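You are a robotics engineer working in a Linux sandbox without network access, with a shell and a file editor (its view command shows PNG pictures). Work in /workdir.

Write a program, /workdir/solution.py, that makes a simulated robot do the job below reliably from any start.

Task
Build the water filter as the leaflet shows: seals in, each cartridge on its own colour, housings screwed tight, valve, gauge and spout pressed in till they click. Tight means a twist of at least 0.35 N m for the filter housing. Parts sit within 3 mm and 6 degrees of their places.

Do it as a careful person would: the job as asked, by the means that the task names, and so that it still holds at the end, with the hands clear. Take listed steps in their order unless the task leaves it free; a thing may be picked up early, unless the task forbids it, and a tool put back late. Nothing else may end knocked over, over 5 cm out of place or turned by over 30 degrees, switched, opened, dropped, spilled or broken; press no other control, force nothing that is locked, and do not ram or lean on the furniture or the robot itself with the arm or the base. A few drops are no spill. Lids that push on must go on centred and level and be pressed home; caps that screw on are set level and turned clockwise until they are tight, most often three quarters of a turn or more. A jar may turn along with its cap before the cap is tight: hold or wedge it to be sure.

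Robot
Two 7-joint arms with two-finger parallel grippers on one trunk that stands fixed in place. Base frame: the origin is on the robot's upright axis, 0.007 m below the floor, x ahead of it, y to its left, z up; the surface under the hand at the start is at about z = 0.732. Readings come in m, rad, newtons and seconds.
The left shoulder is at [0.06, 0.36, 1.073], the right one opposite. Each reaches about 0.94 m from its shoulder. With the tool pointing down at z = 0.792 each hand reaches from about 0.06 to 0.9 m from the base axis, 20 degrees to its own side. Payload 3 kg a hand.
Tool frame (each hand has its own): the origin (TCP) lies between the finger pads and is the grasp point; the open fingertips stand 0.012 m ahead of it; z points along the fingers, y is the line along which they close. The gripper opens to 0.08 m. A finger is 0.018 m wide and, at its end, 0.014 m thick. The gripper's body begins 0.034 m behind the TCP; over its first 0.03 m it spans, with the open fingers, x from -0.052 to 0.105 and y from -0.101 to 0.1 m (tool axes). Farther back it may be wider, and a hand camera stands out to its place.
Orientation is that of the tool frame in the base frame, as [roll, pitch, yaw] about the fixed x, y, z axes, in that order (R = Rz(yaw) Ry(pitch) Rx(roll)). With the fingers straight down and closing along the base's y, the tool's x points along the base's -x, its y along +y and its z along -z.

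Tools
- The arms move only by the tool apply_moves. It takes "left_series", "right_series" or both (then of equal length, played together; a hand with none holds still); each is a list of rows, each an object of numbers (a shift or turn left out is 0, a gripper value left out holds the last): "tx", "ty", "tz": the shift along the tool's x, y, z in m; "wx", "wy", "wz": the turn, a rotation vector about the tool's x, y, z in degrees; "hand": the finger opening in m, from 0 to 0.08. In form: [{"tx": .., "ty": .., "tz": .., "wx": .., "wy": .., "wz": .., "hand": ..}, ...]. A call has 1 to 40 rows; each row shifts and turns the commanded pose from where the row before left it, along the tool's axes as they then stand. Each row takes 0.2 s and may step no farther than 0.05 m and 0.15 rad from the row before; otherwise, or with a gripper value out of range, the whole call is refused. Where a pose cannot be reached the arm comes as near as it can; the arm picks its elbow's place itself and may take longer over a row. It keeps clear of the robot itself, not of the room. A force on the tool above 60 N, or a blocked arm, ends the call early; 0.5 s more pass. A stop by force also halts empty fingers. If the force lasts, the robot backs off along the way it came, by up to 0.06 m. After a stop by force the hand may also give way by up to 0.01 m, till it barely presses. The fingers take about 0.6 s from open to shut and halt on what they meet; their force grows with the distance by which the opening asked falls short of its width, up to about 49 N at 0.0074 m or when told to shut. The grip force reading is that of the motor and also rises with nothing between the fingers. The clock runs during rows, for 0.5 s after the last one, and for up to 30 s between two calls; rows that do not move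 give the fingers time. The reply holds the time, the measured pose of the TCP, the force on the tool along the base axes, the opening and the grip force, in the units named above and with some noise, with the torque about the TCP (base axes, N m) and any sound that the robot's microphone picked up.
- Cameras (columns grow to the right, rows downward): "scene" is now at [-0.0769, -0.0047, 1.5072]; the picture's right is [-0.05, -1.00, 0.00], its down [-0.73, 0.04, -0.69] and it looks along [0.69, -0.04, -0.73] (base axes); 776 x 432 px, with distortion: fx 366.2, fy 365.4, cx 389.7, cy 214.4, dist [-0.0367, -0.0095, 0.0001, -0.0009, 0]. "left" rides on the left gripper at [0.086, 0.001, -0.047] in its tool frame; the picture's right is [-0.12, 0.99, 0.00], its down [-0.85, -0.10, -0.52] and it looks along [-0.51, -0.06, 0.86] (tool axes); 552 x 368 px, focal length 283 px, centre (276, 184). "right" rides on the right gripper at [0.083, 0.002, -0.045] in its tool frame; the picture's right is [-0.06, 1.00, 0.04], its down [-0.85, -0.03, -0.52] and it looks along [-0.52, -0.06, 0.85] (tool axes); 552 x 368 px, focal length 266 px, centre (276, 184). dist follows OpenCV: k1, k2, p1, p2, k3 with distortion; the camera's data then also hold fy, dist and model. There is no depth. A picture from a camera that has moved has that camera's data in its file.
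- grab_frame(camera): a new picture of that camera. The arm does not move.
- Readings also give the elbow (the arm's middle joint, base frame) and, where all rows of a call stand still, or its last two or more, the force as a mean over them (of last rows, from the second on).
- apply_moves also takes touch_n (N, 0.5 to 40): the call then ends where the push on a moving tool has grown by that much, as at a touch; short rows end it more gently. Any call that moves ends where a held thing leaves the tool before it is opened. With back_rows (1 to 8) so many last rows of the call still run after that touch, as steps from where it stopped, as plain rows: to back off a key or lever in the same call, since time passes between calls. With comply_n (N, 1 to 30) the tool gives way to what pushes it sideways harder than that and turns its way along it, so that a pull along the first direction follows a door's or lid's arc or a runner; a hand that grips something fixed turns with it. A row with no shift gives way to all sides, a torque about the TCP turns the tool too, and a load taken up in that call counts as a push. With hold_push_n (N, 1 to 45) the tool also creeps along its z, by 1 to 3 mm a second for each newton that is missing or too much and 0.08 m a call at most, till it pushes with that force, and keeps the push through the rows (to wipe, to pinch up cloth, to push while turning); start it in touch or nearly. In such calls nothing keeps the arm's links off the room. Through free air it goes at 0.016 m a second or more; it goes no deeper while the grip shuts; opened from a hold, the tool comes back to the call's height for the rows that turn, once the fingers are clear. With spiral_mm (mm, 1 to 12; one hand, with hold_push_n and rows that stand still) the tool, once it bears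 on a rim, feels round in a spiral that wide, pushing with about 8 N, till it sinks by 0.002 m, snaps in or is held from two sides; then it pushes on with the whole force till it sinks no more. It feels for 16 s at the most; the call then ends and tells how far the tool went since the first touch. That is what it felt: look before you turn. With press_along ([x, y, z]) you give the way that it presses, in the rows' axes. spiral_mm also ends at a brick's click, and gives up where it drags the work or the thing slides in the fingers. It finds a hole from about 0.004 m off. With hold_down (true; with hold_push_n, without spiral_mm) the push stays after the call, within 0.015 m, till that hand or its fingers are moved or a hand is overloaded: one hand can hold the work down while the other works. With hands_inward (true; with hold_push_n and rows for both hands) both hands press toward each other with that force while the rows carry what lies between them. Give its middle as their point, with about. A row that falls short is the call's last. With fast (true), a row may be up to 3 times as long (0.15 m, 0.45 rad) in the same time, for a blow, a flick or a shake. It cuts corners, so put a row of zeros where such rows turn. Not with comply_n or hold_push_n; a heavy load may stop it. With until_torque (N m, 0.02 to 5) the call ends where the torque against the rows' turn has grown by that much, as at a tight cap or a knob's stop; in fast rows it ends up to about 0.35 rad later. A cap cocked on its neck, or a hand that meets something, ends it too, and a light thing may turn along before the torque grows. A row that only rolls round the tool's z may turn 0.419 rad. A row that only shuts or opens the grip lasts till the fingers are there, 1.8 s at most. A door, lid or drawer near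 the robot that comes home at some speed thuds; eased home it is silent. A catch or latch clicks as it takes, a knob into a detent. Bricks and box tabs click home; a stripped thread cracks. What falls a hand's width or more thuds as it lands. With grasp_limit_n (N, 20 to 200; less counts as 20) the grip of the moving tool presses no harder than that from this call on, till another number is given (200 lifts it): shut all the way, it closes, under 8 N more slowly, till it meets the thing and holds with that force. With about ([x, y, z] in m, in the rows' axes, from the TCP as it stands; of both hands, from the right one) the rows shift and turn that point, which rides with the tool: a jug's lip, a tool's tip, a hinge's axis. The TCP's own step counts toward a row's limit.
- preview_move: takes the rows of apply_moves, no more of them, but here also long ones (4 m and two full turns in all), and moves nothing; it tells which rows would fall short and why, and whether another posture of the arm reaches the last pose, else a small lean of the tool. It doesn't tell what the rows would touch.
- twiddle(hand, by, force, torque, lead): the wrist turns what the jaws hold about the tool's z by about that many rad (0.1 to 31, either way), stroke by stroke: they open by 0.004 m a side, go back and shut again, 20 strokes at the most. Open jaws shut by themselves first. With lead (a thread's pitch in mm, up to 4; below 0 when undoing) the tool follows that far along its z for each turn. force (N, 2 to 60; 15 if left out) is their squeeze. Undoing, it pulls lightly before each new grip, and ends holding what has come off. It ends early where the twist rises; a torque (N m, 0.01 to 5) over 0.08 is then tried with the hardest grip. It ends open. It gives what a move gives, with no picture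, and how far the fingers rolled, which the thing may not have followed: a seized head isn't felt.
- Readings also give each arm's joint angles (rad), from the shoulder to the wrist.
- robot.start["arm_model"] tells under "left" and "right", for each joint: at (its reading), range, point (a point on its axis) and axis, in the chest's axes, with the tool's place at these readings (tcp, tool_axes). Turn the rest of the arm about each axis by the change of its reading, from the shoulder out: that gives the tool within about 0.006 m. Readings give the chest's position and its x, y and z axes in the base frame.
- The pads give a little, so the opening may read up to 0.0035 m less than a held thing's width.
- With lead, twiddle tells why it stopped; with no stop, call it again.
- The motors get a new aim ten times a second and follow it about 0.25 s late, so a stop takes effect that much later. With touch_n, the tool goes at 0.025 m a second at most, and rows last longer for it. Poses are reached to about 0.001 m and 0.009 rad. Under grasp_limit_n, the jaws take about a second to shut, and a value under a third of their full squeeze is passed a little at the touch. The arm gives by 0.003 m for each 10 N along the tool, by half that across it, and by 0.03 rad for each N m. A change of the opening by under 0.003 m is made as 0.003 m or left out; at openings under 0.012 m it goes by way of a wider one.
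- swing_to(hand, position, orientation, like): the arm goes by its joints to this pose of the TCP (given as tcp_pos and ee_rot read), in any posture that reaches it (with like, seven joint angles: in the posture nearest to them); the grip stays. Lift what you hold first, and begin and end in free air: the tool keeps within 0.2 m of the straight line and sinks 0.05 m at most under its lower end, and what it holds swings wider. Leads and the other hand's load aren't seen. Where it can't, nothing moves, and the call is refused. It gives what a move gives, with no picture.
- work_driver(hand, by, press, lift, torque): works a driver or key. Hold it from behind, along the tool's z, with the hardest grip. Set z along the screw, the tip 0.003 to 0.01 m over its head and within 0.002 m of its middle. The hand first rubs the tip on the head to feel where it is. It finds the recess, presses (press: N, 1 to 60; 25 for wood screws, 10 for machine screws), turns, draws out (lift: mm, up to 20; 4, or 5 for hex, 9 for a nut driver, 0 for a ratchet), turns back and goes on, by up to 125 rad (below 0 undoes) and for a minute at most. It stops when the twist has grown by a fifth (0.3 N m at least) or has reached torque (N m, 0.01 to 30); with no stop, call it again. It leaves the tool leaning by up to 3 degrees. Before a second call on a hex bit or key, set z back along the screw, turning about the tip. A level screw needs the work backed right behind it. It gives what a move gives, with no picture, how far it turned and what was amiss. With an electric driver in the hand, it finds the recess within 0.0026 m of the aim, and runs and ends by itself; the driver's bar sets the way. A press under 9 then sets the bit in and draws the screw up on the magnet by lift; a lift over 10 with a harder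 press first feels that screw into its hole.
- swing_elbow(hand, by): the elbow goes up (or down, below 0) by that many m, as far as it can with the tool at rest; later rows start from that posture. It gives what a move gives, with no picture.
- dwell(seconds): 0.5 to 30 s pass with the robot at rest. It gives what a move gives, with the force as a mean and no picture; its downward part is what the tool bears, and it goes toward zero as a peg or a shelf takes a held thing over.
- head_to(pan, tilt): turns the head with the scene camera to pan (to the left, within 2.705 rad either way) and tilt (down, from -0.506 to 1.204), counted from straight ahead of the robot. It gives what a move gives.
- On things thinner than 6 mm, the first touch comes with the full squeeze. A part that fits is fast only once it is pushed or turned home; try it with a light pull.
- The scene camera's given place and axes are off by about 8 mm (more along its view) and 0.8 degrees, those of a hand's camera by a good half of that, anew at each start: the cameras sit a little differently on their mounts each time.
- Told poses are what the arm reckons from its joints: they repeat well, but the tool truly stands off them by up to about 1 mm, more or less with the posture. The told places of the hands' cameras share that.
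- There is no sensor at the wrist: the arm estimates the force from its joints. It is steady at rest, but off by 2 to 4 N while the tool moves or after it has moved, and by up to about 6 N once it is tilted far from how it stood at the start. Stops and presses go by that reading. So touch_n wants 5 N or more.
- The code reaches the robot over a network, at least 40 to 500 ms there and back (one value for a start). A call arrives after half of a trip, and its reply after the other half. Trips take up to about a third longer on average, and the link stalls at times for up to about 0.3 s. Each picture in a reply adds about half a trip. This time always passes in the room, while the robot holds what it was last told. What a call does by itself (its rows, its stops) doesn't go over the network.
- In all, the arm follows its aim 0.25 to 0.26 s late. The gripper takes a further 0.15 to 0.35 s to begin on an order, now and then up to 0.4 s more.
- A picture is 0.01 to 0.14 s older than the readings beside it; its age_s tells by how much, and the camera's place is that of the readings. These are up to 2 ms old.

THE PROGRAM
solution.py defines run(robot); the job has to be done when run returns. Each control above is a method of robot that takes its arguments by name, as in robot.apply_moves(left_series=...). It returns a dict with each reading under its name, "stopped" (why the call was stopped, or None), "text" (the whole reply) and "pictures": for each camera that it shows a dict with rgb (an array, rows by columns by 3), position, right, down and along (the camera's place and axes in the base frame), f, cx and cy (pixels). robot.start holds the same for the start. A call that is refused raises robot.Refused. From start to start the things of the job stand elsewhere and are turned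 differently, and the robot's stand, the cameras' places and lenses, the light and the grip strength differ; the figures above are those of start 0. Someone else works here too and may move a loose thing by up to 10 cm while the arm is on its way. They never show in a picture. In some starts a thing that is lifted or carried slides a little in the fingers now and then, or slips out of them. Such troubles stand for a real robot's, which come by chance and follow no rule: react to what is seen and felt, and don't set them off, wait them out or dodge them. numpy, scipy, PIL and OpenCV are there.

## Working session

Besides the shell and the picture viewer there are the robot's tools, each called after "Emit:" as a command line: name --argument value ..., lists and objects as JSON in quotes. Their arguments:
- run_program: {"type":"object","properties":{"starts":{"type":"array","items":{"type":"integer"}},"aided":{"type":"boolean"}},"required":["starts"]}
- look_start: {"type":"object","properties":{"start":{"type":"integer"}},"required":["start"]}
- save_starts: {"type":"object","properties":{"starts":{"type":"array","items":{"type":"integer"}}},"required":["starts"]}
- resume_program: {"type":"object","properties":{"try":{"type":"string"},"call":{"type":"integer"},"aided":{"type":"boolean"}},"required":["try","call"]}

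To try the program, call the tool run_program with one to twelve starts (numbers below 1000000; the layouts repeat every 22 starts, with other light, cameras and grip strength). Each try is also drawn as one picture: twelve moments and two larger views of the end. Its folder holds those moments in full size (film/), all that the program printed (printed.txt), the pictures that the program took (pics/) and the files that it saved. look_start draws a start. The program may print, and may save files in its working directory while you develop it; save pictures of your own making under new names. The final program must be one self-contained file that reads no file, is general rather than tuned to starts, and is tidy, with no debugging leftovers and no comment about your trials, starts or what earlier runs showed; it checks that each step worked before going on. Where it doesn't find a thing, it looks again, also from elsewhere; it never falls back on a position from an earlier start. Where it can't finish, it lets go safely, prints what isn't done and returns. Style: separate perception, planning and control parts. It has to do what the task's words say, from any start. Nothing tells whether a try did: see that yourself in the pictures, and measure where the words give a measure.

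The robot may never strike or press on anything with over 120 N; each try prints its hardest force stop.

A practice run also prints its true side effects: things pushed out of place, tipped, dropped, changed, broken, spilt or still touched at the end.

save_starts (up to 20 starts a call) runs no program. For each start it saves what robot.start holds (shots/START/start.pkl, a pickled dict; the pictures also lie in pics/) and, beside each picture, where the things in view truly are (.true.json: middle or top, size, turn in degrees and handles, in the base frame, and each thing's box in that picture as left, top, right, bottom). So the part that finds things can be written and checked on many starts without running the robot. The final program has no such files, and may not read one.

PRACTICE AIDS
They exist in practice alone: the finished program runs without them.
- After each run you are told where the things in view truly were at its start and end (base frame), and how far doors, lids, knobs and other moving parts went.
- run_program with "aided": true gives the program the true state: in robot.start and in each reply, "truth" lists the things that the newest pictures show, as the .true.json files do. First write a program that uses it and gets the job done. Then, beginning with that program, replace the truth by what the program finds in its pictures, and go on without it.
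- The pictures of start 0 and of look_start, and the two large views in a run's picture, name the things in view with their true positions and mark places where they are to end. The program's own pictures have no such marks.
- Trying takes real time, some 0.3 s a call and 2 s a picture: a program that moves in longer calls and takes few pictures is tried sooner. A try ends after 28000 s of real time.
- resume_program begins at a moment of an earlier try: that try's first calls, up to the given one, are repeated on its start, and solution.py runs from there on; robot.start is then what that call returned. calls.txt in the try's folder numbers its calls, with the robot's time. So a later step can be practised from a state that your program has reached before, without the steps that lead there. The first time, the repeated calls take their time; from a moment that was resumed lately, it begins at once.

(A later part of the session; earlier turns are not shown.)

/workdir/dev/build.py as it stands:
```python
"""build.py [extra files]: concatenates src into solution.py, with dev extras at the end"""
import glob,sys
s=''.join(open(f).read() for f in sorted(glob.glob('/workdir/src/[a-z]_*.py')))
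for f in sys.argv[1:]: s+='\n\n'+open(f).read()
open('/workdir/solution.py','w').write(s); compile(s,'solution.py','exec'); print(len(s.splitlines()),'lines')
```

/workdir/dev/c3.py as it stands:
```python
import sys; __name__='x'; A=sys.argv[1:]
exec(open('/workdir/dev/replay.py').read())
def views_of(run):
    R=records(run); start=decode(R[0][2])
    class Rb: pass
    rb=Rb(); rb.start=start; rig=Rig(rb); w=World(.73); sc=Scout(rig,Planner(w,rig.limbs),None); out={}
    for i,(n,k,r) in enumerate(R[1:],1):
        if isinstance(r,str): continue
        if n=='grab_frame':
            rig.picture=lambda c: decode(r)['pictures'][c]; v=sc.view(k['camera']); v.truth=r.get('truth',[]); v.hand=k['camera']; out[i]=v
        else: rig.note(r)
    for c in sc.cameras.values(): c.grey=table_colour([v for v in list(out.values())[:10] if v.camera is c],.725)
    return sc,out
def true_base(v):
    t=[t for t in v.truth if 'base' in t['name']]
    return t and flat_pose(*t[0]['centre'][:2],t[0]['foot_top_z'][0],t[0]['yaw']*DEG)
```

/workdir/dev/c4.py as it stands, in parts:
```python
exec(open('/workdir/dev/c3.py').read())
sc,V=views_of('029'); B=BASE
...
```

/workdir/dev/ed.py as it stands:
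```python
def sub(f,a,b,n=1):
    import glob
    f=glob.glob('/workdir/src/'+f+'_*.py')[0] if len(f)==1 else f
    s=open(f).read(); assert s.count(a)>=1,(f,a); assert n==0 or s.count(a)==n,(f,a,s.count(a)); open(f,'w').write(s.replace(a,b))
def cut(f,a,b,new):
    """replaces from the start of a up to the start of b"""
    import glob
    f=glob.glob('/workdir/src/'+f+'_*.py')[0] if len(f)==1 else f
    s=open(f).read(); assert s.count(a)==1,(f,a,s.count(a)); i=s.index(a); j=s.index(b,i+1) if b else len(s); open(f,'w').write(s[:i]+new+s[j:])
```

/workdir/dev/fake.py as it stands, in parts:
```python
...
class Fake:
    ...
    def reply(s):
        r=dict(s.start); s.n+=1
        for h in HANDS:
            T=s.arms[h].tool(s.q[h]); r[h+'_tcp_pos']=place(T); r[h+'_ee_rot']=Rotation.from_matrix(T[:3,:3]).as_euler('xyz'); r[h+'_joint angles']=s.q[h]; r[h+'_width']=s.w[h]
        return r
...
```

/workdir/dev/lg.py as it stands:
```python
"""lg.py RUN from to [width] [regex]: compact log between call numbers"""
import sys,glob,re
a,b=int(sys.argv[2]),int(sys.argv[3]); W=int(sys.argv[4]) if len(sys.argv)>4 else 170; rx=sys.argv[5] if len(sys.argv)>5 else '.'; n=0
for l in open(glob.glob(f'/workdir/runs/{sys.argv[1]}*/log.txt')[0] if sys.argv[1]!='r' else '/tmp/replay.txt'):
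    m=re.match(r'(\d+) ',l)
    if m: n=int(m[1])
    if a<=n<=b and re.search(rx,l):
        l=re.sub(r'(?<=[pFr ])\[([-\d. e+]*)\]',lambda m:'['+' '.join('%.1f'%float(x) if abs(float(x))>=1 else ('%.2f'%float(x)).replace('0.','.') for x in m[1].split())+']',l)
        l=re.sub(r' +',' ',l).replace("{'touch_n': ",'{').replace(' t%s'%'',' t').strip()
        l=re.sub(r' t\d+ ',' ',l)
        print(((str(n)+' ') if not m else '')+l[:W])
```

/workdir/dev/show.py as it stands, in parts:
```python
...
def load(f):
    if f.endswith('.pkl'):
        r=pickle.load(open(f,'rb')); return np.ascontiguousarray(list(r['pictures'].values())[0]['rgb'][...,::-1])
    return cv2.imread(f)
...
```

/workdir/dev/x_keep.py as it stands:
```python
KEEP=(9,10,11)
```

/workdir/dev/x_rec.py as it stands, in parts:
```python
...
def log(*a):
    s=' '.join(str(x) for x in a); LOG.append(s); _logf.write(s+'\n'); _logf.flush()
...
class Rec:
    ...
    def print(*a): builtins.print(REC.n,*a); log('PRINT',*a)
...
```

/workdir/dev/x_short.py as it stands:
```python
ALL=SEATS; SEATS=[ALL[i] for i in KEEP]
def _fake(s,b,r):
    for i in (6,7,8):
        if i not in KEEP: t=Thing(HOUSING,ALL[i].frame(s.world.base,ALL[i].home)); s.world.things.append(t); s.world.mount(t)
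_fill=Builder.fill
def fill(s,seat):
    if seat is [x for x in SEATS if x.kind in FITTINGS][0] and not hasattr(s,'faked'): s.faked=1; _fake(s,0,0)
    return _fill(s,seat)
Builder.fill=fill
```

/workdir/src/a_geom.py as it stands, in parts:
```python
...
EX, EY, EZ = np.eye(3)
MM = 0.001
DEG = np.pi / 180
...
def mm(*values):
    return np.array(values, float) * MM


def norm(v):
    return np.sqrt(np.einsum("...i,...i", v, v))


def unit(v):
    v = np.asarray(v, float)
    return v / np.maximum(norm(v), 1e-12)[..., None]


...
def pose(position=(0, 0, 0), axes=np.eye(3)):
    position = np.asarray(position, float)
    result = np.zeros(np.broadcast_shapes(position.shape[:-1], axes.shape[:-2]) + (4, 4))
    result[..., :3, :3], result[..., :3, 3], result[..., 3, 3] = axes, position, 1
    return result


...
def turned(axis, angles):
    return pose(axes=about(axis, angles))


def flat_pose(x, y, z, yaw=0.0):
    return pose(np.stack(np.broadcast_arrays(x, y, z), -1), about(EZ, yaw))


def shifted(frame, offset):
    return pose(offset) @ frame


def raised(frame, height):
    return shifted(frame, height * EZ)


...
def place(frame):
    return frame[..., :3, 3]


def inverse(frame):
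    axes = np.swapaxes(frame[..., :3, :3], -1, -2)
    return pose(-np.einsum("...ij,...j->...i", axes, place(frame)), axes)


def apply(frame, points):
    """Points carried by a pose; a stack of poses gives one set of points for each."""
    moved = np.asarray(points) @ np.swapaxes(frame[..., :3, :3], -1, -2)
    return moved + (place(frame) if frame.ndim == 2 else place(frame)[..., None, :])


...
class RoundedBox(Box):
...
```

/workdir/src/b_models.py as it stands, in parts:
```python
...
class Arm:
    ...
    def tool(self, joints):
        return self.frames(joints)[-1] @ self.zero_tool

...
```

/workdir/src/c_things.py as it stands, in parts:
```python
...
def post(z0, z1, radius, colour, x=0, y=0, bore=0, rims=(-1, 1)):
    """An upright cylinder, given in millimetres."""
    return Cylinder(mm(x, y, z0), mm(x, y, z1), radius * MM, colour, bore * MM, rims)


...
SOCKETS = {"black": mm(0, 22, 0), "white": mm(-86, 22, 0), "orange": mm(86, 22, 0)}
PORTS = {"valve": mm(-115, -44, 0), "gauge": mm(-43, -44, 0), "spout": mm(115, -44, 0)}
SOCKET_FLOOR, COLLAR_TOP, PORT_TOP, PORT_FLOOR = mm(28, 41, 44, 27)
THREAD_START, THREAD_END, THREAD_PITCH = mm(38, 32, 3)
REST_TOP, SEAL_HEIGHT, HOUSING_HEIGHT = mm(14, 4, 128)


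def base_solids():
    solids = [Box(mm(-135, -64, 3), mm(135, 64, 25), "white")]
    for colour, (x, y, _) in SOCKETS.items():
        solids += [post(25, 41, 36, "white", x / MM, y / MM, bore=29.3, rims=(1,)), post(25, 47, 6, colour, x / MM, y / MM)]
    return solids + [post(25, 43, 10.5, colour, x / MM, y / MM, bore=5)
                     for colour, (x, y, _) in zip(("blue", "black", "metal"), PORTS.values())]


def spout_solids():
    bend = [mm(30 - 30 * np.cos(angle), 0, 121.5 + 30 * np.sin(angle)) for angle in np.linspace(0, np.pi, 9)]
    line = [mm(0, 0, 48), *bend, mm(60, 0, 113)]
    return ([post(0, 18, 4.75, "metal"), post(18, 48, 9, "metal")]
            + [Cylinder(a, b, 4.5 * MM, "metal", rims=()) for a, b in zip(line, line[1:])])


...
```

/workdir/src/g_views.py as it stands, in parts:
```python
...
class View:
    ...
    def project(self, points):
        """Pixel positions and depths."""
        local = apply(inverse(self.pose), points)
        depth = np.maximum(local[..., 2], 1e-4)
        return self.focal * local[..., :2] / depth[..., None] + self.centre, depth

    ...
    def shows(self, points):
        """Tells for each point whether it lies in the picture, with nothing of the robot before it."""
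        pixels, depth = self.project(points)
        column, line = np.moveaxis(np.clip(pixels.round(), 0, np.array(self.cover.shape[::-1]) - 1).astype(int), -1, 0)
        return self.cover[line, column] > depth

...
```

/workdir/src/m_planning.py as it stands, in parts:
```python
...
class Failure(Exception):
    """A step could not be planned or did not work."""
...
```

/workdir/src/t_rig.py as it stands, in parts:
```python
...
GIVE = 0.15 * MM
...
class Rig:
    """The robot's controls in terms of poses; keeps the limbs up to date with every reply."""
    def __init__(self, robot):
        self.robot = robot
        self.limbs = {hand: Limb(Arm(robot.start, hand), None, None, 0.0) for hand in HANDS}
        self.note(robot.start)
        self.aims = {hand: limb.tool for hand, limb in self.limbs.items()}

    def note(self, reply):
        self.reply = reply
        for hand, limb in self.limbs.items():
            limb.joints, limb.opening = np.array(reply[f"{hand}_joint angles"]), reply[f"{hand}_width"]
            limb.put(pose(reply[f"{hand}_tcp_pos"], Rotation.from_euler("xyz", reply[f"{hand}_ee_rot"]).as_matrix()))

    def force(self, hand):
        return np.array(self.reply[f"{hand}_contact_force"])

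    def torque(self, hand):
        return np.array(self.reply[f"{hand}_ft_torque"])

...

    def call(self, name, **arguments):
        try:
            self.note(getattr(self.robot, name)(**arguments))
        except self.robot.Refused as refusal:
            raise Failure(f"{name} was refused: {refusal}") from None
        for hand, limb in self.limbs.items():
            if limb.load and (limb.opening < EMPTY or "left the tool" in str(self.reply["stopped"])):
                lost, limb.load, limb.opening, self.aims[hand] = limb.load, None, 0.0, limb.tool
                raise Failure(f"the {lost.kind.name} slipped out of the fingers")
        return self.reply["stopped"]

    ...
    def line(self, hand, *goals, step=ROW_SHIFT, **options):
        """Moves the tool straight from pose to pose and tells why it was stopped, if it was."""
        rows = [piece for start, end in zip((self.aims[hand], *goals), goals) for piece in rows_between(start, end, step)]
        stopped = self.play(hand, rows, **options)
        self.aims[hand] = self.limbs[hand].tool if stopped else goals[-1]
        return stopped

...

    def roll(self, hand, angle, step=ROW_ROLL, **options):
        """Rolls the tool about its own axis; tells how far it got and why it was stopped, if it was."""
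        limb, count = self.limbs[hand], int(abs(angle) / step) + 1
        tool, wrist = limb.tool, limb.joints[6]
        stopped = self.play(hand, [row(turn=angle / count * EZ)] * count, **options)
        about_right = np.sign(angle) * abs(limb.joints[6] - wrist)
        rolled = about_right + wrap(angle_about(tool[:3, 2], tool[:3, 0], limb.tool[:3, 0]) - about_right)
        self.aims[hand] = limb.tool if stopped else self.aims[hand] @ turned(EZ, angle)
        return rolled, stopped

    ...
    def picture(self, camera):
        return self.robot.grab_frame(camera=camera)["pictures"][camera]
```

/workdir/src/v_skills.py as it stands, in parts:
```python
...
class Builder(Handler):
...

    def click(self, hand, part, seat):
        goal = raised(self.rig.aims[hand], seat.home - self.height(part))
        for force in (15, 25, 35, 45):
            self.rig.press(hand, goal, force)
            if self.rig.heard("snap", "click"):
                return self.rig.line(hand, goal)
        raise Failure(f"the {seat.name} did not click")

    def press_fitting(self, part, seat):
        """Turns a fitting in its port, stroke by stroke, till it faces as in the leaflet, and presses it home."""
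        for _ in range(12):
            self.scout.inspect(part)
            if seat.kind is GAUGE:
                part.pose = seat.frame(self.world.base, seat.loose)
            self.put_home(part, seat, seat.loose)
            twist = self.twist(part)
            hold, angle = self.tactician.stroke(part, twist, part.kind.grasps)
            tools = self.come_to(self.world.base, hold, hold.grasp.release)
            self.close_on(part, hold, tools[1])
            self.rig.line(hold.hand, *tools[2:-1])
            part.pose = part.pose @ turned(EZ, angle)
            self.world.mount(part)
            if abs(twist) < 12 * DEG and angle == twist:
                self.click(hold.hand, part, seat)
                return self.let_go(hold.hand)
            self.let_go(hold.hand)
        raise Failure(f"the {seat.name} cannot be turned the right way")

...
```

```bash
cd /workdir/dev && python - <<'E'
from ed import *
cut('c','def base_solids():','def spout_solids','''def base_solids():
    solids = [RoundedBox(mm(-134.5, -63.5, 4), mm(134.5, 63.5, 28), 4 * MM, "white")]
    for colour, (x, y, _) in SOCKETS.items():
        solids += [post(28, 42, 36, "white", x / MM, y / MM, bore=31.3, rims=(1,)), post(28, 47.5, 6.2, colour, x / MM, y / MM)]
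    return solids + [post(28, 44, 10.8, colour, x / MM, y / MM) for colour, (x, y, _) in zip(("blue", "black", "metal"), PORTS.values())]


''')
sub('c','''SOCKET_FLOOR, COLLAR_TOP, PORT_TOP, PORT_FLOOR = mm(28, 41, 44, 27)
THREAD_START, THREAD_END, THREAD_PITCH = mm(38, 32, 3)
REST_TOP, SEAL_HEIGHT, HOUSING_HEIGHT = mm(14, 4, 128)''','COLLAR_TOP, REST_TOP, HOUSING_HEIGHT = mm(42, 14, 128)')
cut('t','    def torque(self, hand):','    def call(self','')
sub('t','''        self.robot = robot
''','''        self.robot, self.clicks = robot, 0
''')
sub('t','''        self.reply = reply
''','''        self.reply = reply
        self.clicks += any("heard" in line and ("snap" in line or "click" in line) for line in reply["text"].lower().splitlines())
''')
sub('t','''    def roll(self, hand''','''    def press_till_click(self, hand):
        """Presses a gripped part straight down, harder step by step and yielding sideways; tells whether it clicked."""
        limb, start, idle, clicks = self.limbs[hand], self.aims[hand], self.force(hand), self.clicks
        origin, slant = place(limb.tool), -EZ
        for depth in np.arange(4, 40, 2.5) * MM:
            if self.line(hand, shifted(start, depth * slant)) or self.clicks > clicks or norm(self.force(hand)) > 50:
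                break
            slant = slant + (GIVE * (self.force(hand) - idle) + origin - place(limb.tool)) * (1, 1, 0) / depth
        self.line(hand, raised(start, limb.tool[2, 3] - origin[2]))
        return self.clicks > clicks

    def roll(self, hand''')
cut('v','    def click(self, hand','    def press_fitting','')
sub('v','''                self.click(hold.hand, part, seat)
''','''                if not self.rig.press_till_click(hold.hand):
                    raise Failure(f"the {seat.name} did not click")
''')
E
cd ..; grep -n 'SOCKET_FLOOR\|PORT_TOP\|PORT_FLOOR\|THREAD_\|SEAL_HEIGHT' src/*.py; python -c "
import pickle; print(pickle.load(open('shots/0/start.pkl','rb')).keys())"
cat > dev/x_twist.py <<'E'
_ptc=Rig.press_till_click
def ptc(s,hand):
    r=_ptc(s,hand)
    if r and not hasattr(s,'tw'):
        s.tw=1; a=s.aims[hand]; c=pose(place(a@inverse(s.limbs[hand].grasp.frame)))
        for d in (5,10,0): s.line(hand,c@turned(EZ,d*DEG)@inverse(c)@a); s.picture(hand); log([(t['name'],t['yaw'],t['foot_top_z']) for t in REC.truth if 'base' in t['name'] or 'valve' in t['name']])
    return r
Rig.press_till_click=ptc
E
python dev/build.py dev/x_rec.py dev/x_keep.py dev/x_short.py dev/x_twist.py
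```

```text
dict_keys(['stopped', 'text', 't', 'left_tcp_pos', 'left_ee_rot', 'left_contact_force', 'left_ft_torque', 'left_width', 'left_grip_force', 'left_joint angles', 'left_elbow', 'right_tcp_pos', 'right_ee_rot', 'right_contact_force', 'right_ft_torque', 'right_width', 'right_grip_force', 'right_joint angles', 'right_elbow', 'chest position', 'chest axes', 'head pan, tilt', 'pictures', 'arm_model'])
2370 lines
```

Emit:
run_program --starts '[18]' --aided true

```text
start 18: the program ran to its end; ended at 417 s after 213 calls; force stops 0; side effects: none; picture: runs/030_start18/film.png
truly, at the start (base frame, m): filter base middle [0.484, 0.163, 0.741], turned -17.0 degrees; red seal middle [0.716, 0.19, 0.732], turned -15.0 degrees; white sediment cartridge middle [0.594, 0.327, 0.766], turned 53.0 degrees; red seal middle [0.714, 0.105, 0.732], turned -22.0 degrees; black carbon cartridge middle [0.751, 0.28, 0.766], turned 26.0 degrees; red seal middle [0.708, 0.013, 0.732], turned -166.0 degrees; orange mineral cartridge middle [0.666, 0.326, 0.766], turned 112.0 degrees; filter housing middle [0.632, -0.047, 0.744], turned 70.0 degrees; filter housing middle [0.439, -0.257, 0.744], turned -77.0 degrees; filter housing middle [0.819, -0.105, 0.78], turned 152.0 degrees; inlet valve middle [0.425, -0.031, 0.724], turned -168.0 degrees; pressure gauge middle [0.741, -0.086, 0.729], turned -68.0 degrees; swan neck spout middle [0.746, -0.222, 0.799], turned -90.0 degrees; fittings block middle [0.676, -0.191, 0.727], turned -90.0 degrees; cardamom cup middle [0.592, 0.399, 0.733], turned 51.0 degrees; chilli cup middle [0.68, 0.455, 0.733], turned -53.0 degrees
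truly, at the end (base frame, m): filter base middle [0.482, 0.167, 0.741], turned -16.0 degrees; red seal middle [0.716, 0.19, 0.732], turned -15.0 degrees; white sediment cartridge middle [0.594, 0.327, 0.766], turned 53.0 degrees; red seal middle [0.714, 0.105, 0.732], turned -22.0 degrees; black carbon cartridge middle [0.751, 0.28, 0.766], turned 26.0 degrees; red seal middle [0.708, 0.013, 0.732], turned -166.0 degrees; orange mineral cartridge middle [0.666, 0.326, 0.766], turned 112.0 degrees; filter housing middle [0.632, -0.047, 0.744], turned 70.0 degrees; filter housing middle [0.439, -0.257, 0.744], turned -77.0 degrees; filter housing middle [0.819, -0.105, 0.78], turned 152.0 degrees; inlet valve middle [0.352, 0.159, 0.771], turned -15.0 degrees; pressure gauge middle [0.741, -0.086, 0.729], turned -68.0 degrees; swan neck spout middle [0.746, -0.222, 0.799], turned -90.0 degrees; fittings block middle [0.676, -0.191, 0.727], turned -90.0 degrees; seal rest middle [0.715, 0.101, 0.723], turned -93.0 degrees; leaflet middle [0.91, 0.165, 0.849], turned -90.0 degrees
143 gauge: no gauge can be taken
178 gauge: no gauge can be taken
213 gauge: no gauge can be taken
213 Traceback (most recent call last):
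  File "solution.py", line 2344, in run
    try: _run(REC)
         ~~~~^^^^^
  File "solution.py", line 2288, in run
    Builder(robot).build()
    ~~~~~~~~~~~~~~~~~~~~^^
  File "solution.py", line 2278, in build
    self.attempt(seat)
    ~~~~~~~~~~~~^^^^^^
  File "solution.py", line 2273, in attempt
    raise Failure(f"the {seat.name} could not be fitted")
<run_path>.Failure: the gauge could not be fitted

213 real 359 cpu 69
```

```bash
cd /workdir && python dev/lg.py 030 100 400 200 'rows1 |grip 0|refresh [vgs]|load|pick|stroke|PRINT|===|filter base|heard' | head -90
```

```text
103 r grip 0 p[358.8 163.9 782.5] F[1.5 -.80 1.9] T[ 0.04 -0.03 0.1 ] w32.2
110 refresh valve moved [.44 -.21 -.49] 0.8deg sup 0.71 like 0.69 [-114.9 -44.2 28.6] r[-.16 .81 .17] TE [-.82 -.33 -.27] yaw -17.0 tilt 0
110 stroke -0.00 of -0.00 right tilt 20 w33 cost 1.0
116 r grip 0 p[353.3 158.2 782.1] F[-.60 .70 -.10] T[ 0.13 -0.19 0.14] w32.2
117 r rows1 p[353.3 158.2 782.1] F[-.60 .70 -.10] T[ 0.13 -0.2 0.13] w32.2
118 r rows1 p[353.5 158.5 781.9] F[-2.2 -1.6 8.0] T[ 0.08 -0.19 0.13] w32.2
119 r rows1 p[353.3 158.4 781.8] F[-1.1 -.80 11.7] T[ 0.11 -0.25 0.13] w32.2
120 r rows1 p[353.1 158.3 781.7] F[-.20 .10 15.2] T[ 0.16 -0.25 0.18] w32.2
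121 r rows1 p[353.0 158.2 781.6] F[-.40 .70 19.5] T[ 0.21 -0.28 0.15] w32.2
122 r rows1 p[353.1 158.4 781.4] F[-1.4 -.10 24.2] T[ 0.17 -0.28 0.14] w32.2
123 r rows1 p[352.9 157.9 780.5] F[-2.5 1.1 28.7] T[ 0.08 -0.22 0.13] w32.2 ['heard: snap']
124 r rows1 p[353.1 158.3 780.6] F[2.1 1.0 .30] T[0.48 0.18 0.35] w32.2
125 r rows1 p[353.7 156.5 780.7] F[.40 -4.1 3.2] T[ 0.3 0.13 -0.84] w32.2
126 [('filter base', -16.0, [0.716, 0.766]), ('inlet valve', -15.0, [0.744, 0.797])]
127 r rows1 p[355.0 155.1 780.8] F[2.7 -4.0 2.1] T[ 0.21 0.4 -0.76] w32.2
128 [('filter base', -13.0, [0.716, 0.766]), ('inlet valve', -12.0, [0.744, 0.797])]
130 [('filter base', -16.0, [0.716, 0.766]), ('inlet valve', -16.0, [0.744, 0.797])]
136 refresh valve moved [-.68 .66 .84] 1.8deg sup 0.70 like 0.67 [-115.0 -44.1 27.5] r[-.03 .44 .28] TE [-.61 -.24 -.08] yaw -15.0 tilt 0
136 ===== gauge
143 pick [None, None]
143 PRINT gauge: no gauge can be taken
172 ===== gauge
178 pick [None, None]
178 PRINT gauge: no gauge can be taken
207 ===== gauge
213 pick [None, None]
213 PRINT gauge: no gauge can be taken
213 PRINT Traceback (most recent call last):
213 PRINT real 359 cpu 69
```

```bash
cd /workdir && python dev/lg.py 030 66 104 200 'rows|grip 0|refresh|stroke'; echo "KEEP=(10,11)" > dev/x_keep.py; python dev/build.py dev/x_rec.py dev/x_keep.py dev/x_short.py
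```

```text
66 r rows11 {7.0} p[367.7 147.2 785.9] F[-1.7 -2.1 3.8] T[ 0.04 -0.32 -0.36] w31.7
68 r rows2 p[358.8 92.3 810.7] F[-.70 -2.3 3.5] T[-0.1 -0.18 -0.25] w40.7
72 refresh base moved [.09 -.17 -.34] 0.1deg sup 0.80 like 0.82 TE [-.73 -.06 .56] yaw -17.0 tilt 0
72 refresh valve moved [-.05 1.2 -4.3] 2.8deg sup 0.75 like 0.92 [-114.8 -43.1 28.5] r[1.3 1.3 -161.4] TE [-.32 -.81 .74] yaw -179.0 tilt 0
72 stroke 1.13 of 2.82 right tilt 20 w18 cost 5.8
76 refresh base moved [.01 .28 .58] 0.0deg sup 0.78 like 0.78 TE [-.73 -.34 -.02] yaw -17.0 tilt 0
77 r rows2 {7.0} p[360.9 155.4 782.4] F[1.6 -1.4 2.3] T[-0.01 0.12 0.5 ] w25.8
78 r grip 0 p[360.9 155.4 782.4] F[1.7 -1.4 2.3] T[-0.01 0.12 0.49] w17.7
79 r rows9 p[360.9 155.5 782.5] F[-.10 .10 1.4] T[-0.04 -0.18 -0.05] w17.7
81 r rows2 p[358.1 135.0 838.5] F[.50 1.4 .70] T[-0.13 0.14 0. ] w25.8
85 refresh base moved [-.17 .13 .05] 0.0deg sup 0.78 like 0.87 TE [-.56 -.47 -.07] yaw -17.0 tilt 0
85 refresh valve moved [-.74 .07 -.93] 2.9deg sup 0.64 like 0.68 [-115.2 -44.5 28.6] r[-.50 -.07 -94.0] TE [-.22 -.37 .20] yaw -112.0 tilt 0
85 stroke 0.66 of 1.64 right tilt 20 w18 cost 5.7
89 refresh base moved [-.05 -.00 .10] 0.0deg sup 0.77 like 0.79 TE [-.52 -.47 -.17] yaw -17.0 tilt 0
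90 r rows2 {7.0} p[360.6 155.0 782.7] F[-.40 -2.3 .30] T[0.17 0. 0.07] w25.8
91 r grip 0 p[360.5 154.9 782.7] F[-.40 -2.2 .30] T[0.17 0. 0.08] w17.7
92 r rows6 p[360.5 156.0 782.9] F[.50 -1.5 -.20] T[ 0.15 -0.2 -0.08] w17.7
94 r rows2 p[360.5 135.1 838.7] F[-.70 -1.2 -1.2] T[ 0.12 -0.13 0.05] w25.8
98 refresh base moved [-.02 .03 -.23] 0.1deg sup 0.77 like 0.83 TE [-.50 -.50 .06] yaw -17.0 tilt 0
98 refresh valve moved [.04 .40 -1.2] 2.7deg sup 0.65 like 0.72 [-115.5 -44.1 28.5] r[-.30 .25 -59.0] TE [-.52 -.21 .36] yaw -76.0 tilt 0
98 stroke 1.03 of 1.03 right tilt 20 w33 cost 3.3
101 refresh base moved [-.06 .38 .12] 0.0deg sup 0.78 like 0.74 TE [-.44 -.88 -.06] yaw -17.0 tilt 0
102 r rows2 {7.0} p[358.8 163.8 782.3] F[1.0 -.60 1.5] T[ 0.02 -0.06 0.1 ] w40.7
103 r grip 0 p[358.8 163.9 782.5] F[1.5 -.80 1.9] T[ 0.04 -0.03 0.1 ] w32.2
104 r rows9 p[353.4 158.6 782.7] F[.60 -.20 .80] T[0.2 0.01 0.04] w32.2
2360 lines
```

Emit:
run_program --starts '[0,4]' --aided true

```text
start 0: the program ran to its end; ended at 506 s after 227 calls; force stops 0; side effects: none; picture: runs/031_start0/film.png
truly, at the start (base frame, m): filter base middle [0.551, 0.109, 0.757], turned 156.0 degrees; red seal middle [0.815, 0.125, 0.748], turned 16.0 degrees; white sediment cartridge middle [0.809, 0.287, 0.782], turned -25.0 degrees; red seal middle [0.828, 0.041, 0.748], turned -172.0 degrees; black carbon cartridge middle [0.565, 0.253, 0.782], turned -127.0 degrees; red seal middle [0.839, -0.046, 0.748], turned 169.0 degrees; orange mineral cartridge middle [0.701, 0.247, 0.782], turned 111.0 degrees; filter housing middle [0.576, -0.221, 0.761], turned -19.0 degrees; filter housing middle [0.695, -0.127, 0.761], turned 43.0 degrees; filter housing middle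 [0.781, -0.416, 0.761], turned 54.0 degrees; inlet valve middle [0.682, -0.309, 0.74], turned -130.0 degrees; pressure gauge middle [0.496, -0.075, 0.745], turned 140.0 degrees; swan neck spout middle [0.788, -0.295, 0.815], turned -107.0 degrees; fittings block middle [0.729, -0.245, 0.743], turned -107.0 degrees; cardamom cup middle [0.647, 0.375, 0.749], turned 15.0 degrees
truly, at the end (base frame, m): filter base middle [0.552, 0.108, 0.757], turned 156.0 degrees; red seal middle [0.815, 0.125, 0.748], turned 16.0 degrees; white sediment cartridge middle [0.809, 0.287, 0.782], turned -25.0 degrees; red seal middle [0.828, 0.041, 0.748], turned -172.0 degrees; black carbon cartridge middle [0.565, 0.253, 0.782], turned -127.0 degrees; red seal middle [0.839, -0.046, 0.748], turned 169.0 degrees; orange mineral cartridge middle [0.701, 0.247, 0.782], turned 111.0 degrees; filter housing middle [0.576, -0.221, 0.761], turned -19.0 degrees; filter housing middle [0.695, -0.127, 0.761], turned 43.0 degrees; filter housing middle [0.781, -0.416, 0.761], turned 54.0 degrees; inlet valve middle [0.682, -0.309, 0.74], turned -130.0 degrees; pressure gauge middle [0.609, 0.13, 0.782], turned 85.0 degrees; swan neck spout middle [0.44, 0.207, 0.838], turned 155.0 degrees
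54 gauge: the fingers met something on their way to the gauge
99 gauge: the fingers met something on their way to the gauge
227 real 421 cpu 71

start 4: the program ran to its end; ended at 253 s after 147 calls; force stops 0; side effects: none; picture: runs/031_start4/film.png
truly, at the start (base frame, m): filter base middle [0.664, -0.159, 0.756], turned -89.0 degrees; red seal middle [0.827, -0.073, 0.747], turned -168.0 degrees; white sediment cartridge middle [0.817, 0.044, 0.781], turned 112.0 degrees; red seal middle [0.815, -0.159, 0.747], turned -1.0 degrees; black carbon cartridge middle [0.721, 0.055, 0.781], turned 33.0 degrees; red seal middle [0.811, -0.243, 0.747], turned 10.0 degrees; orange mineral cartridge middle [0.542, -0.037, 0.781], turned 24.0 degrees; filter housing middle [0.463, -0.413, 0.76], turned -4.0 degrees; filter housing middle [0.762, -0.369, 0.76], turned -107.0 degrees; filter housing middle [0.571, -0.337, 0.76], turned 44.0 degrees; inlet valve middle [0.687, -0.449, 0.739], turned -97.0 degrees; pressure gauge middle [0.509, -0.525, 0.749], turned -114.0 degrees; swan neck spout middle [0.778, -0.575, 0.814], turned -103.0 degrees; cardamom cup middle [0.699, 0.193, 0.748], turned 38.0 degrees
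truly, at the end (base frame, m): filter base middle [0.664, -0.159, 0.756], turned -89.0 degrees; red seal middle [0.827, -0.073, 0.747], turned -168.0 degrees; white sediment cartridge middle [0.817, 0.044, 0.781], turned 112.0 degrees; red seal middle [0.815, -0.159, 0.747], turned -1.0 degrees; black carbon cartridge middle [0.721, 0.055, 0.781], turned 33.0 degrees; red seal middle [0.811, -0.243, 0.747], turned 10.0 degrees; orange mineral cartridge middle [0.542, -0.037, 0.781], turned 24.0 degrees; filter housing middle [0.463, -0.413, 0.76], turned -4.0 degrees; filter housing middle [0.762, -0.369, 0.76], turned -107.0 degrees; filter housing middle [0.571, -0.337, 0.76], turned 44.0 degrees; inlet valve middle [0.687, -0.449, 0.739], turned -97.0 degrees; pressure gauge middle [0.619, -0.117, 0.781], turned -129.0 degrees; swan neck spout middle [0.622, -0.303, 0.837], turned -89.0 degrees
147 real 231 cpu 39
```

```bash
cd /workdir && python dev/lg.py 031_start0 48 56 260 '.'; python dev/lg.py 031_start0 92 230 220 'touch_n|grip 0|refresh [vgs]|load|pick|stroke|PRINT|===|heard|reloc' | head -70
```

```text
48 pic right
48 found gauge 0.63 [495.7 -76.2 746.0]
48 found gauge 0.64 [495.7 -76.2 746.0]
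48 relocate gauge moved [-.09 .43 1.1] 0.7deg TE [.93 .18 -.45] yaw 140.0 tilt 66
48 pick ['left tilt 30 w34 cost 1.1', None]
49 l grip 52 p[299.7 499.6 1172.1] F[.30 -.90 .70] T[ 0.18 -0.01 -0.13] w52.1
50 r swing p[300.1 -500.2 1172.4] F[1.7 .00 -.70] T[-0.11 0.08 -0.19] w80.2 q[-0.03 -0.98 -0.33 2.56 -0.27 1.54 -1.41]
51 l swing p[582.4 281.2 1197.8] F[.20 -.30 .30] T[ 0.04 0. -0.06] w52.1 q[ 0.25 0.01 -0.03 1.7 -0.17 1.61 0.41]
52 l swing p[514.2 -119.8 798.9] F[.80 1.2 -.30] T[0.05 0.25 0.06] w52.1 q[ 0.87 1.2 0.01 0.83 -0.2 1.73 -0.02]
53 pic left
53 refresh gauge moved [.59 .75 -.57] 0.0deg sup 0.76 like 0.89 TE [.34 -.56 .11] yaw 140.0 tilt 66
54 l rows2 {7.0} p[503.0 -87.4 754.0] F[1.7 -.40 .50] T[0.1 0.31 0.1 ] w52.1 ["stopped in row 2 (left hand): F changed by as much as was asked; the commanded pose now lies on the row's line, as far along as the tool got"]
54 PRINT gauge: the fingers met something on their way to the gauge
55 l grip 58 p[503.3 -87.5 754.4] F[2.3 1.7 2.4] T[0.08 0.34 0. ] w57.8
56 l rows2 p[516.1 -121.3 802.3] F[1.3 -.60 -1.5] T[0.22 0.3 0.06] w57.8
92 relocate gauge moved [.20 .10 .14] 0.3deg TE [.56 -.20 .08] yaw 140.0 tilt 66
92 pick ['left tilt 30 w34 cost 2.2', None]
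98 refresh gauge moved [.31 .48 -.44] 0.5deg sup 0.76 like 0.89 TE [.25 -.67 .53] yaw 140.0 tilt 66
99 l rows2 {7.0} p[503.0 -86.8 753.8] F[.90 .90 -.20] T[ 0.16 0.04 -0.01] w52.1 ["stopped in row 2 (left hand): F changed by as much as was asked; the commanded pose now lies on the row's line, as far along as the tool g
99 PRINT gauge: the fingers met something on their way to the gauge
133 ===== gauge
139 relocate gauge moved [-.39 .41 .14] 1.3deg TE [.85 -.29 -.08] yaw 140.0 tilt 66
139 pick ['left tilt 30 w34 cost 2.0', None]
144 refresh gauge moved [.40 .21 -.45] 0.5deg sup 0.76 like 0.89 TE [.45 -.50 .37] yaw 140.0 tilt 66
145 l rows2 {7.0} p[501.7 -86.1 751.0] F[1.4 -.80 -.50] T[0.07 0.15 0.03] w51.7
146 l grip 0 p[501.5 -86.2 750.9] F[.90 -.40 -1.2] T[0.07 0.13 0. ] w33.1
153 load slid [1.8 .37 -2.1] r[.07 .22 -.04] in base [-42.0 -47.2 101.4] r[-.19 .24 105.2] sup [.37 .69 .73 .74] d [.27 .10] TE [-.39 -2.1 -1.4] yaw 85.0 tilt 0 | base 0.67 0.38] yaw 156.0 tilt 0
154 l rows3 {12.0} p[607.4 128.5 816.5] F[.50 -3.2 -.60] T[0.04 0.08 0.09] w33.1
156 load slid [-.39 -.20 .43] r[-.45 .39 .17] in base [-42.9 -44.5 49.4] r[-.19 .96 105.2] sup [.45 .65 .72 .77] d [.28 .10] TE [.13 -.98 -1.3] yaw 85.0 tilt 0 | base 0.87 0.38] yaw 156.0 tilt 0
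157 l rows12 {7.0} p[607.5 129.4 808.8] F[1.0 .10 -.50] T[0.06 0.07 0. ] w33.1 ["stopped in row 8 (left hand): F changed by as much as was asked; the commanded pose now lies on the row's line, as far along as the tool go
164 refresh gauge moved [-.62 -1.6 -.23] 2.2deg sup 0.76 like 0.87 [-43.3 -45.1 30.3] r[-.44 2.5 104.3] TE [1.0 .40 .00] yaw 85.0 tilt 0
164 stroke 0.00 of 0.00 left tilt 30 w34 cost 0.4
169 l rows2 {7.0} p[608.4 129.8 797.9] F[1.6 -1.6 -1.8] T[-0.08 0.1 -0.01] w42.2
170 l grip 0 p[608.4 129.4 798.0] F[1.5 -1.4 -2.2] T[-0.1 0.1 -0.1] w33.1
177 l rows1 p[608.0 129.2 796.8] F[2.5 -4.4 31.0] T[ 0.04 0.45 -0.03] w33.1 ['heard: snap']
184 refresh gauge moved [.19 .28 1.9] 2.2deg sup 0.76 like 0.87 [-43.3 -45.2 29.1] r[-2.0 .75 .30] TE [.80 .24 -.77] yaw 85.0 tilt 0
184 ===== spout
184 pick ['right tilt 0 w9 cost 0.2', None]
187 refresh spout moved [2.2 -1.3 -.08] 1.3deg sup 0.42 like 0.65 TE [.18 2.1 2.2] yaw -107.0 tilt 3
188 r rows2 {7.0} p[793.9 -273.0 864.1] F[.30 .20 -.30] T[-0.19 -0.12 -0.06] w27.4
189 r grip 0 p[793.8 -273.0 864.0] F[.30 .30 -.50] T[-0.16 -0.1 -0.06] w9.1
196 load slid [-4.5 -.73 .23] r[-1.4 2.1 2.0] in base [114.4 -44.9 99.5] r[-1.2 -1.9 -1.8] sup [.44 .42 .69 .71] d [.27 .20] TE [-.25 -.34 1.0] yaw 155.0 tilt 1 | base 3 -0.6 0.55] yaw 156.0 tilt 0
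197 r rows3 {12.0} p[461.0 198.6 909.1] F[2.0 -.70 .20] T[ 0.06 0.08 -0.09] w9.1
199 load slid [.04 -.17 1.0] r[-.11 -.16 .23] in base [114.7 -44.6 48.1] r[-.11 -.02 -.39] sup [.40 .43 .66 .73] d [.28 .20] TE [.49 -.63 1.3] yaw 156.0 tilt 1 | base 3 -0.45 0.61] yaw 156.0 tilt 0
200 r rows11 {7.0} p[461.4 198.7 892.7] F[1.1 .60 1.0] T[ 0.21 -0.01 -0.03] w9.1
206 refresh spout moved [-1.2 -1.1 -4.5] 1.0deg sup 0.71 like 0.70 [114.5 -44.0 27.9] r[.05 .33 .45] TE [1.2 .07 .77] yaw 156.0 tilt 0
206 stroke -0.01 of -0.01 right tilt 0 w9 cost 0.2
211 r rows2 {7.0} p[464.0 195.1 888.6] F[.40 -.60 -.10] T[-0.02 -0.01 -0.01] w17.1
212 r grip 0 p[464.2 195.1 888.6] F[.60 -.60 -.10] T[-0.01 0.04 -0.02] w9.1
217 r rows1 p[464.0 195.4 887.1] F[2.5 1.6 14.9] T[-0.05 0.23 -0.11] w9.1 ['heard: snap']
224 refresh spout moved [-.37 .34 -1.0] 0.4deg sup 0.67 like 0.67 [115.3 -43.6 26.1] r[.32 .10 -.27] TE [1.6 -.32 1.8] yaw 155.0 tilt 0
227 PRINT real 421 cpu 71
```

```bash
cd /workdir/dev && cat > c5.py <<'E'
exec(open('/workdir/dev/c3.py').read())
ims=[]
for run in A:
    sc,V=views_of(run)
    for i,v in V.items():
        t=[t for t in v.truth if 'gauge' in t['name'] and t['tilt']<5]
        if not t: continue
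        t=t[0]; f=flat_pose(*t['centre'][:2],t['foot_top_z'][1],t['yaw']*DEG); d=place(v.pose)-place(f)
        if norm(d)>.2 or unit(d)[2]<.6 or not v.shows(place(f)): continue
        g=np.linspace(-.02,.02,200); P=np.stack([*np.meshgrid(g,-g),np.zeros((200,200))],-1)
        im=cv2.remap(v.rgb,*np.moveaxis(v.project(apply(f,P))[0].astype(np.float32),-1,0),cv2.INTER_CUBIC)[...,::-1].copy()
        cv2.putText(im,'%d %.2f %d'%(i,norm(d),np.arcsin(unit(d)[2])/DEG),(2,12),0,.45,(0,255,255),1); ims.append(im)
ims=ims[:14]; ims+=[ims[0]*0]*(-len(ims)%7)
cv2.imwrite('a.png',np.vstack([np.hstack(ims[i:i+7]) for i in range(0,len(ims),7)]))
E
python c5.py 031_start0 031_start4
```

```text
(no output)
```

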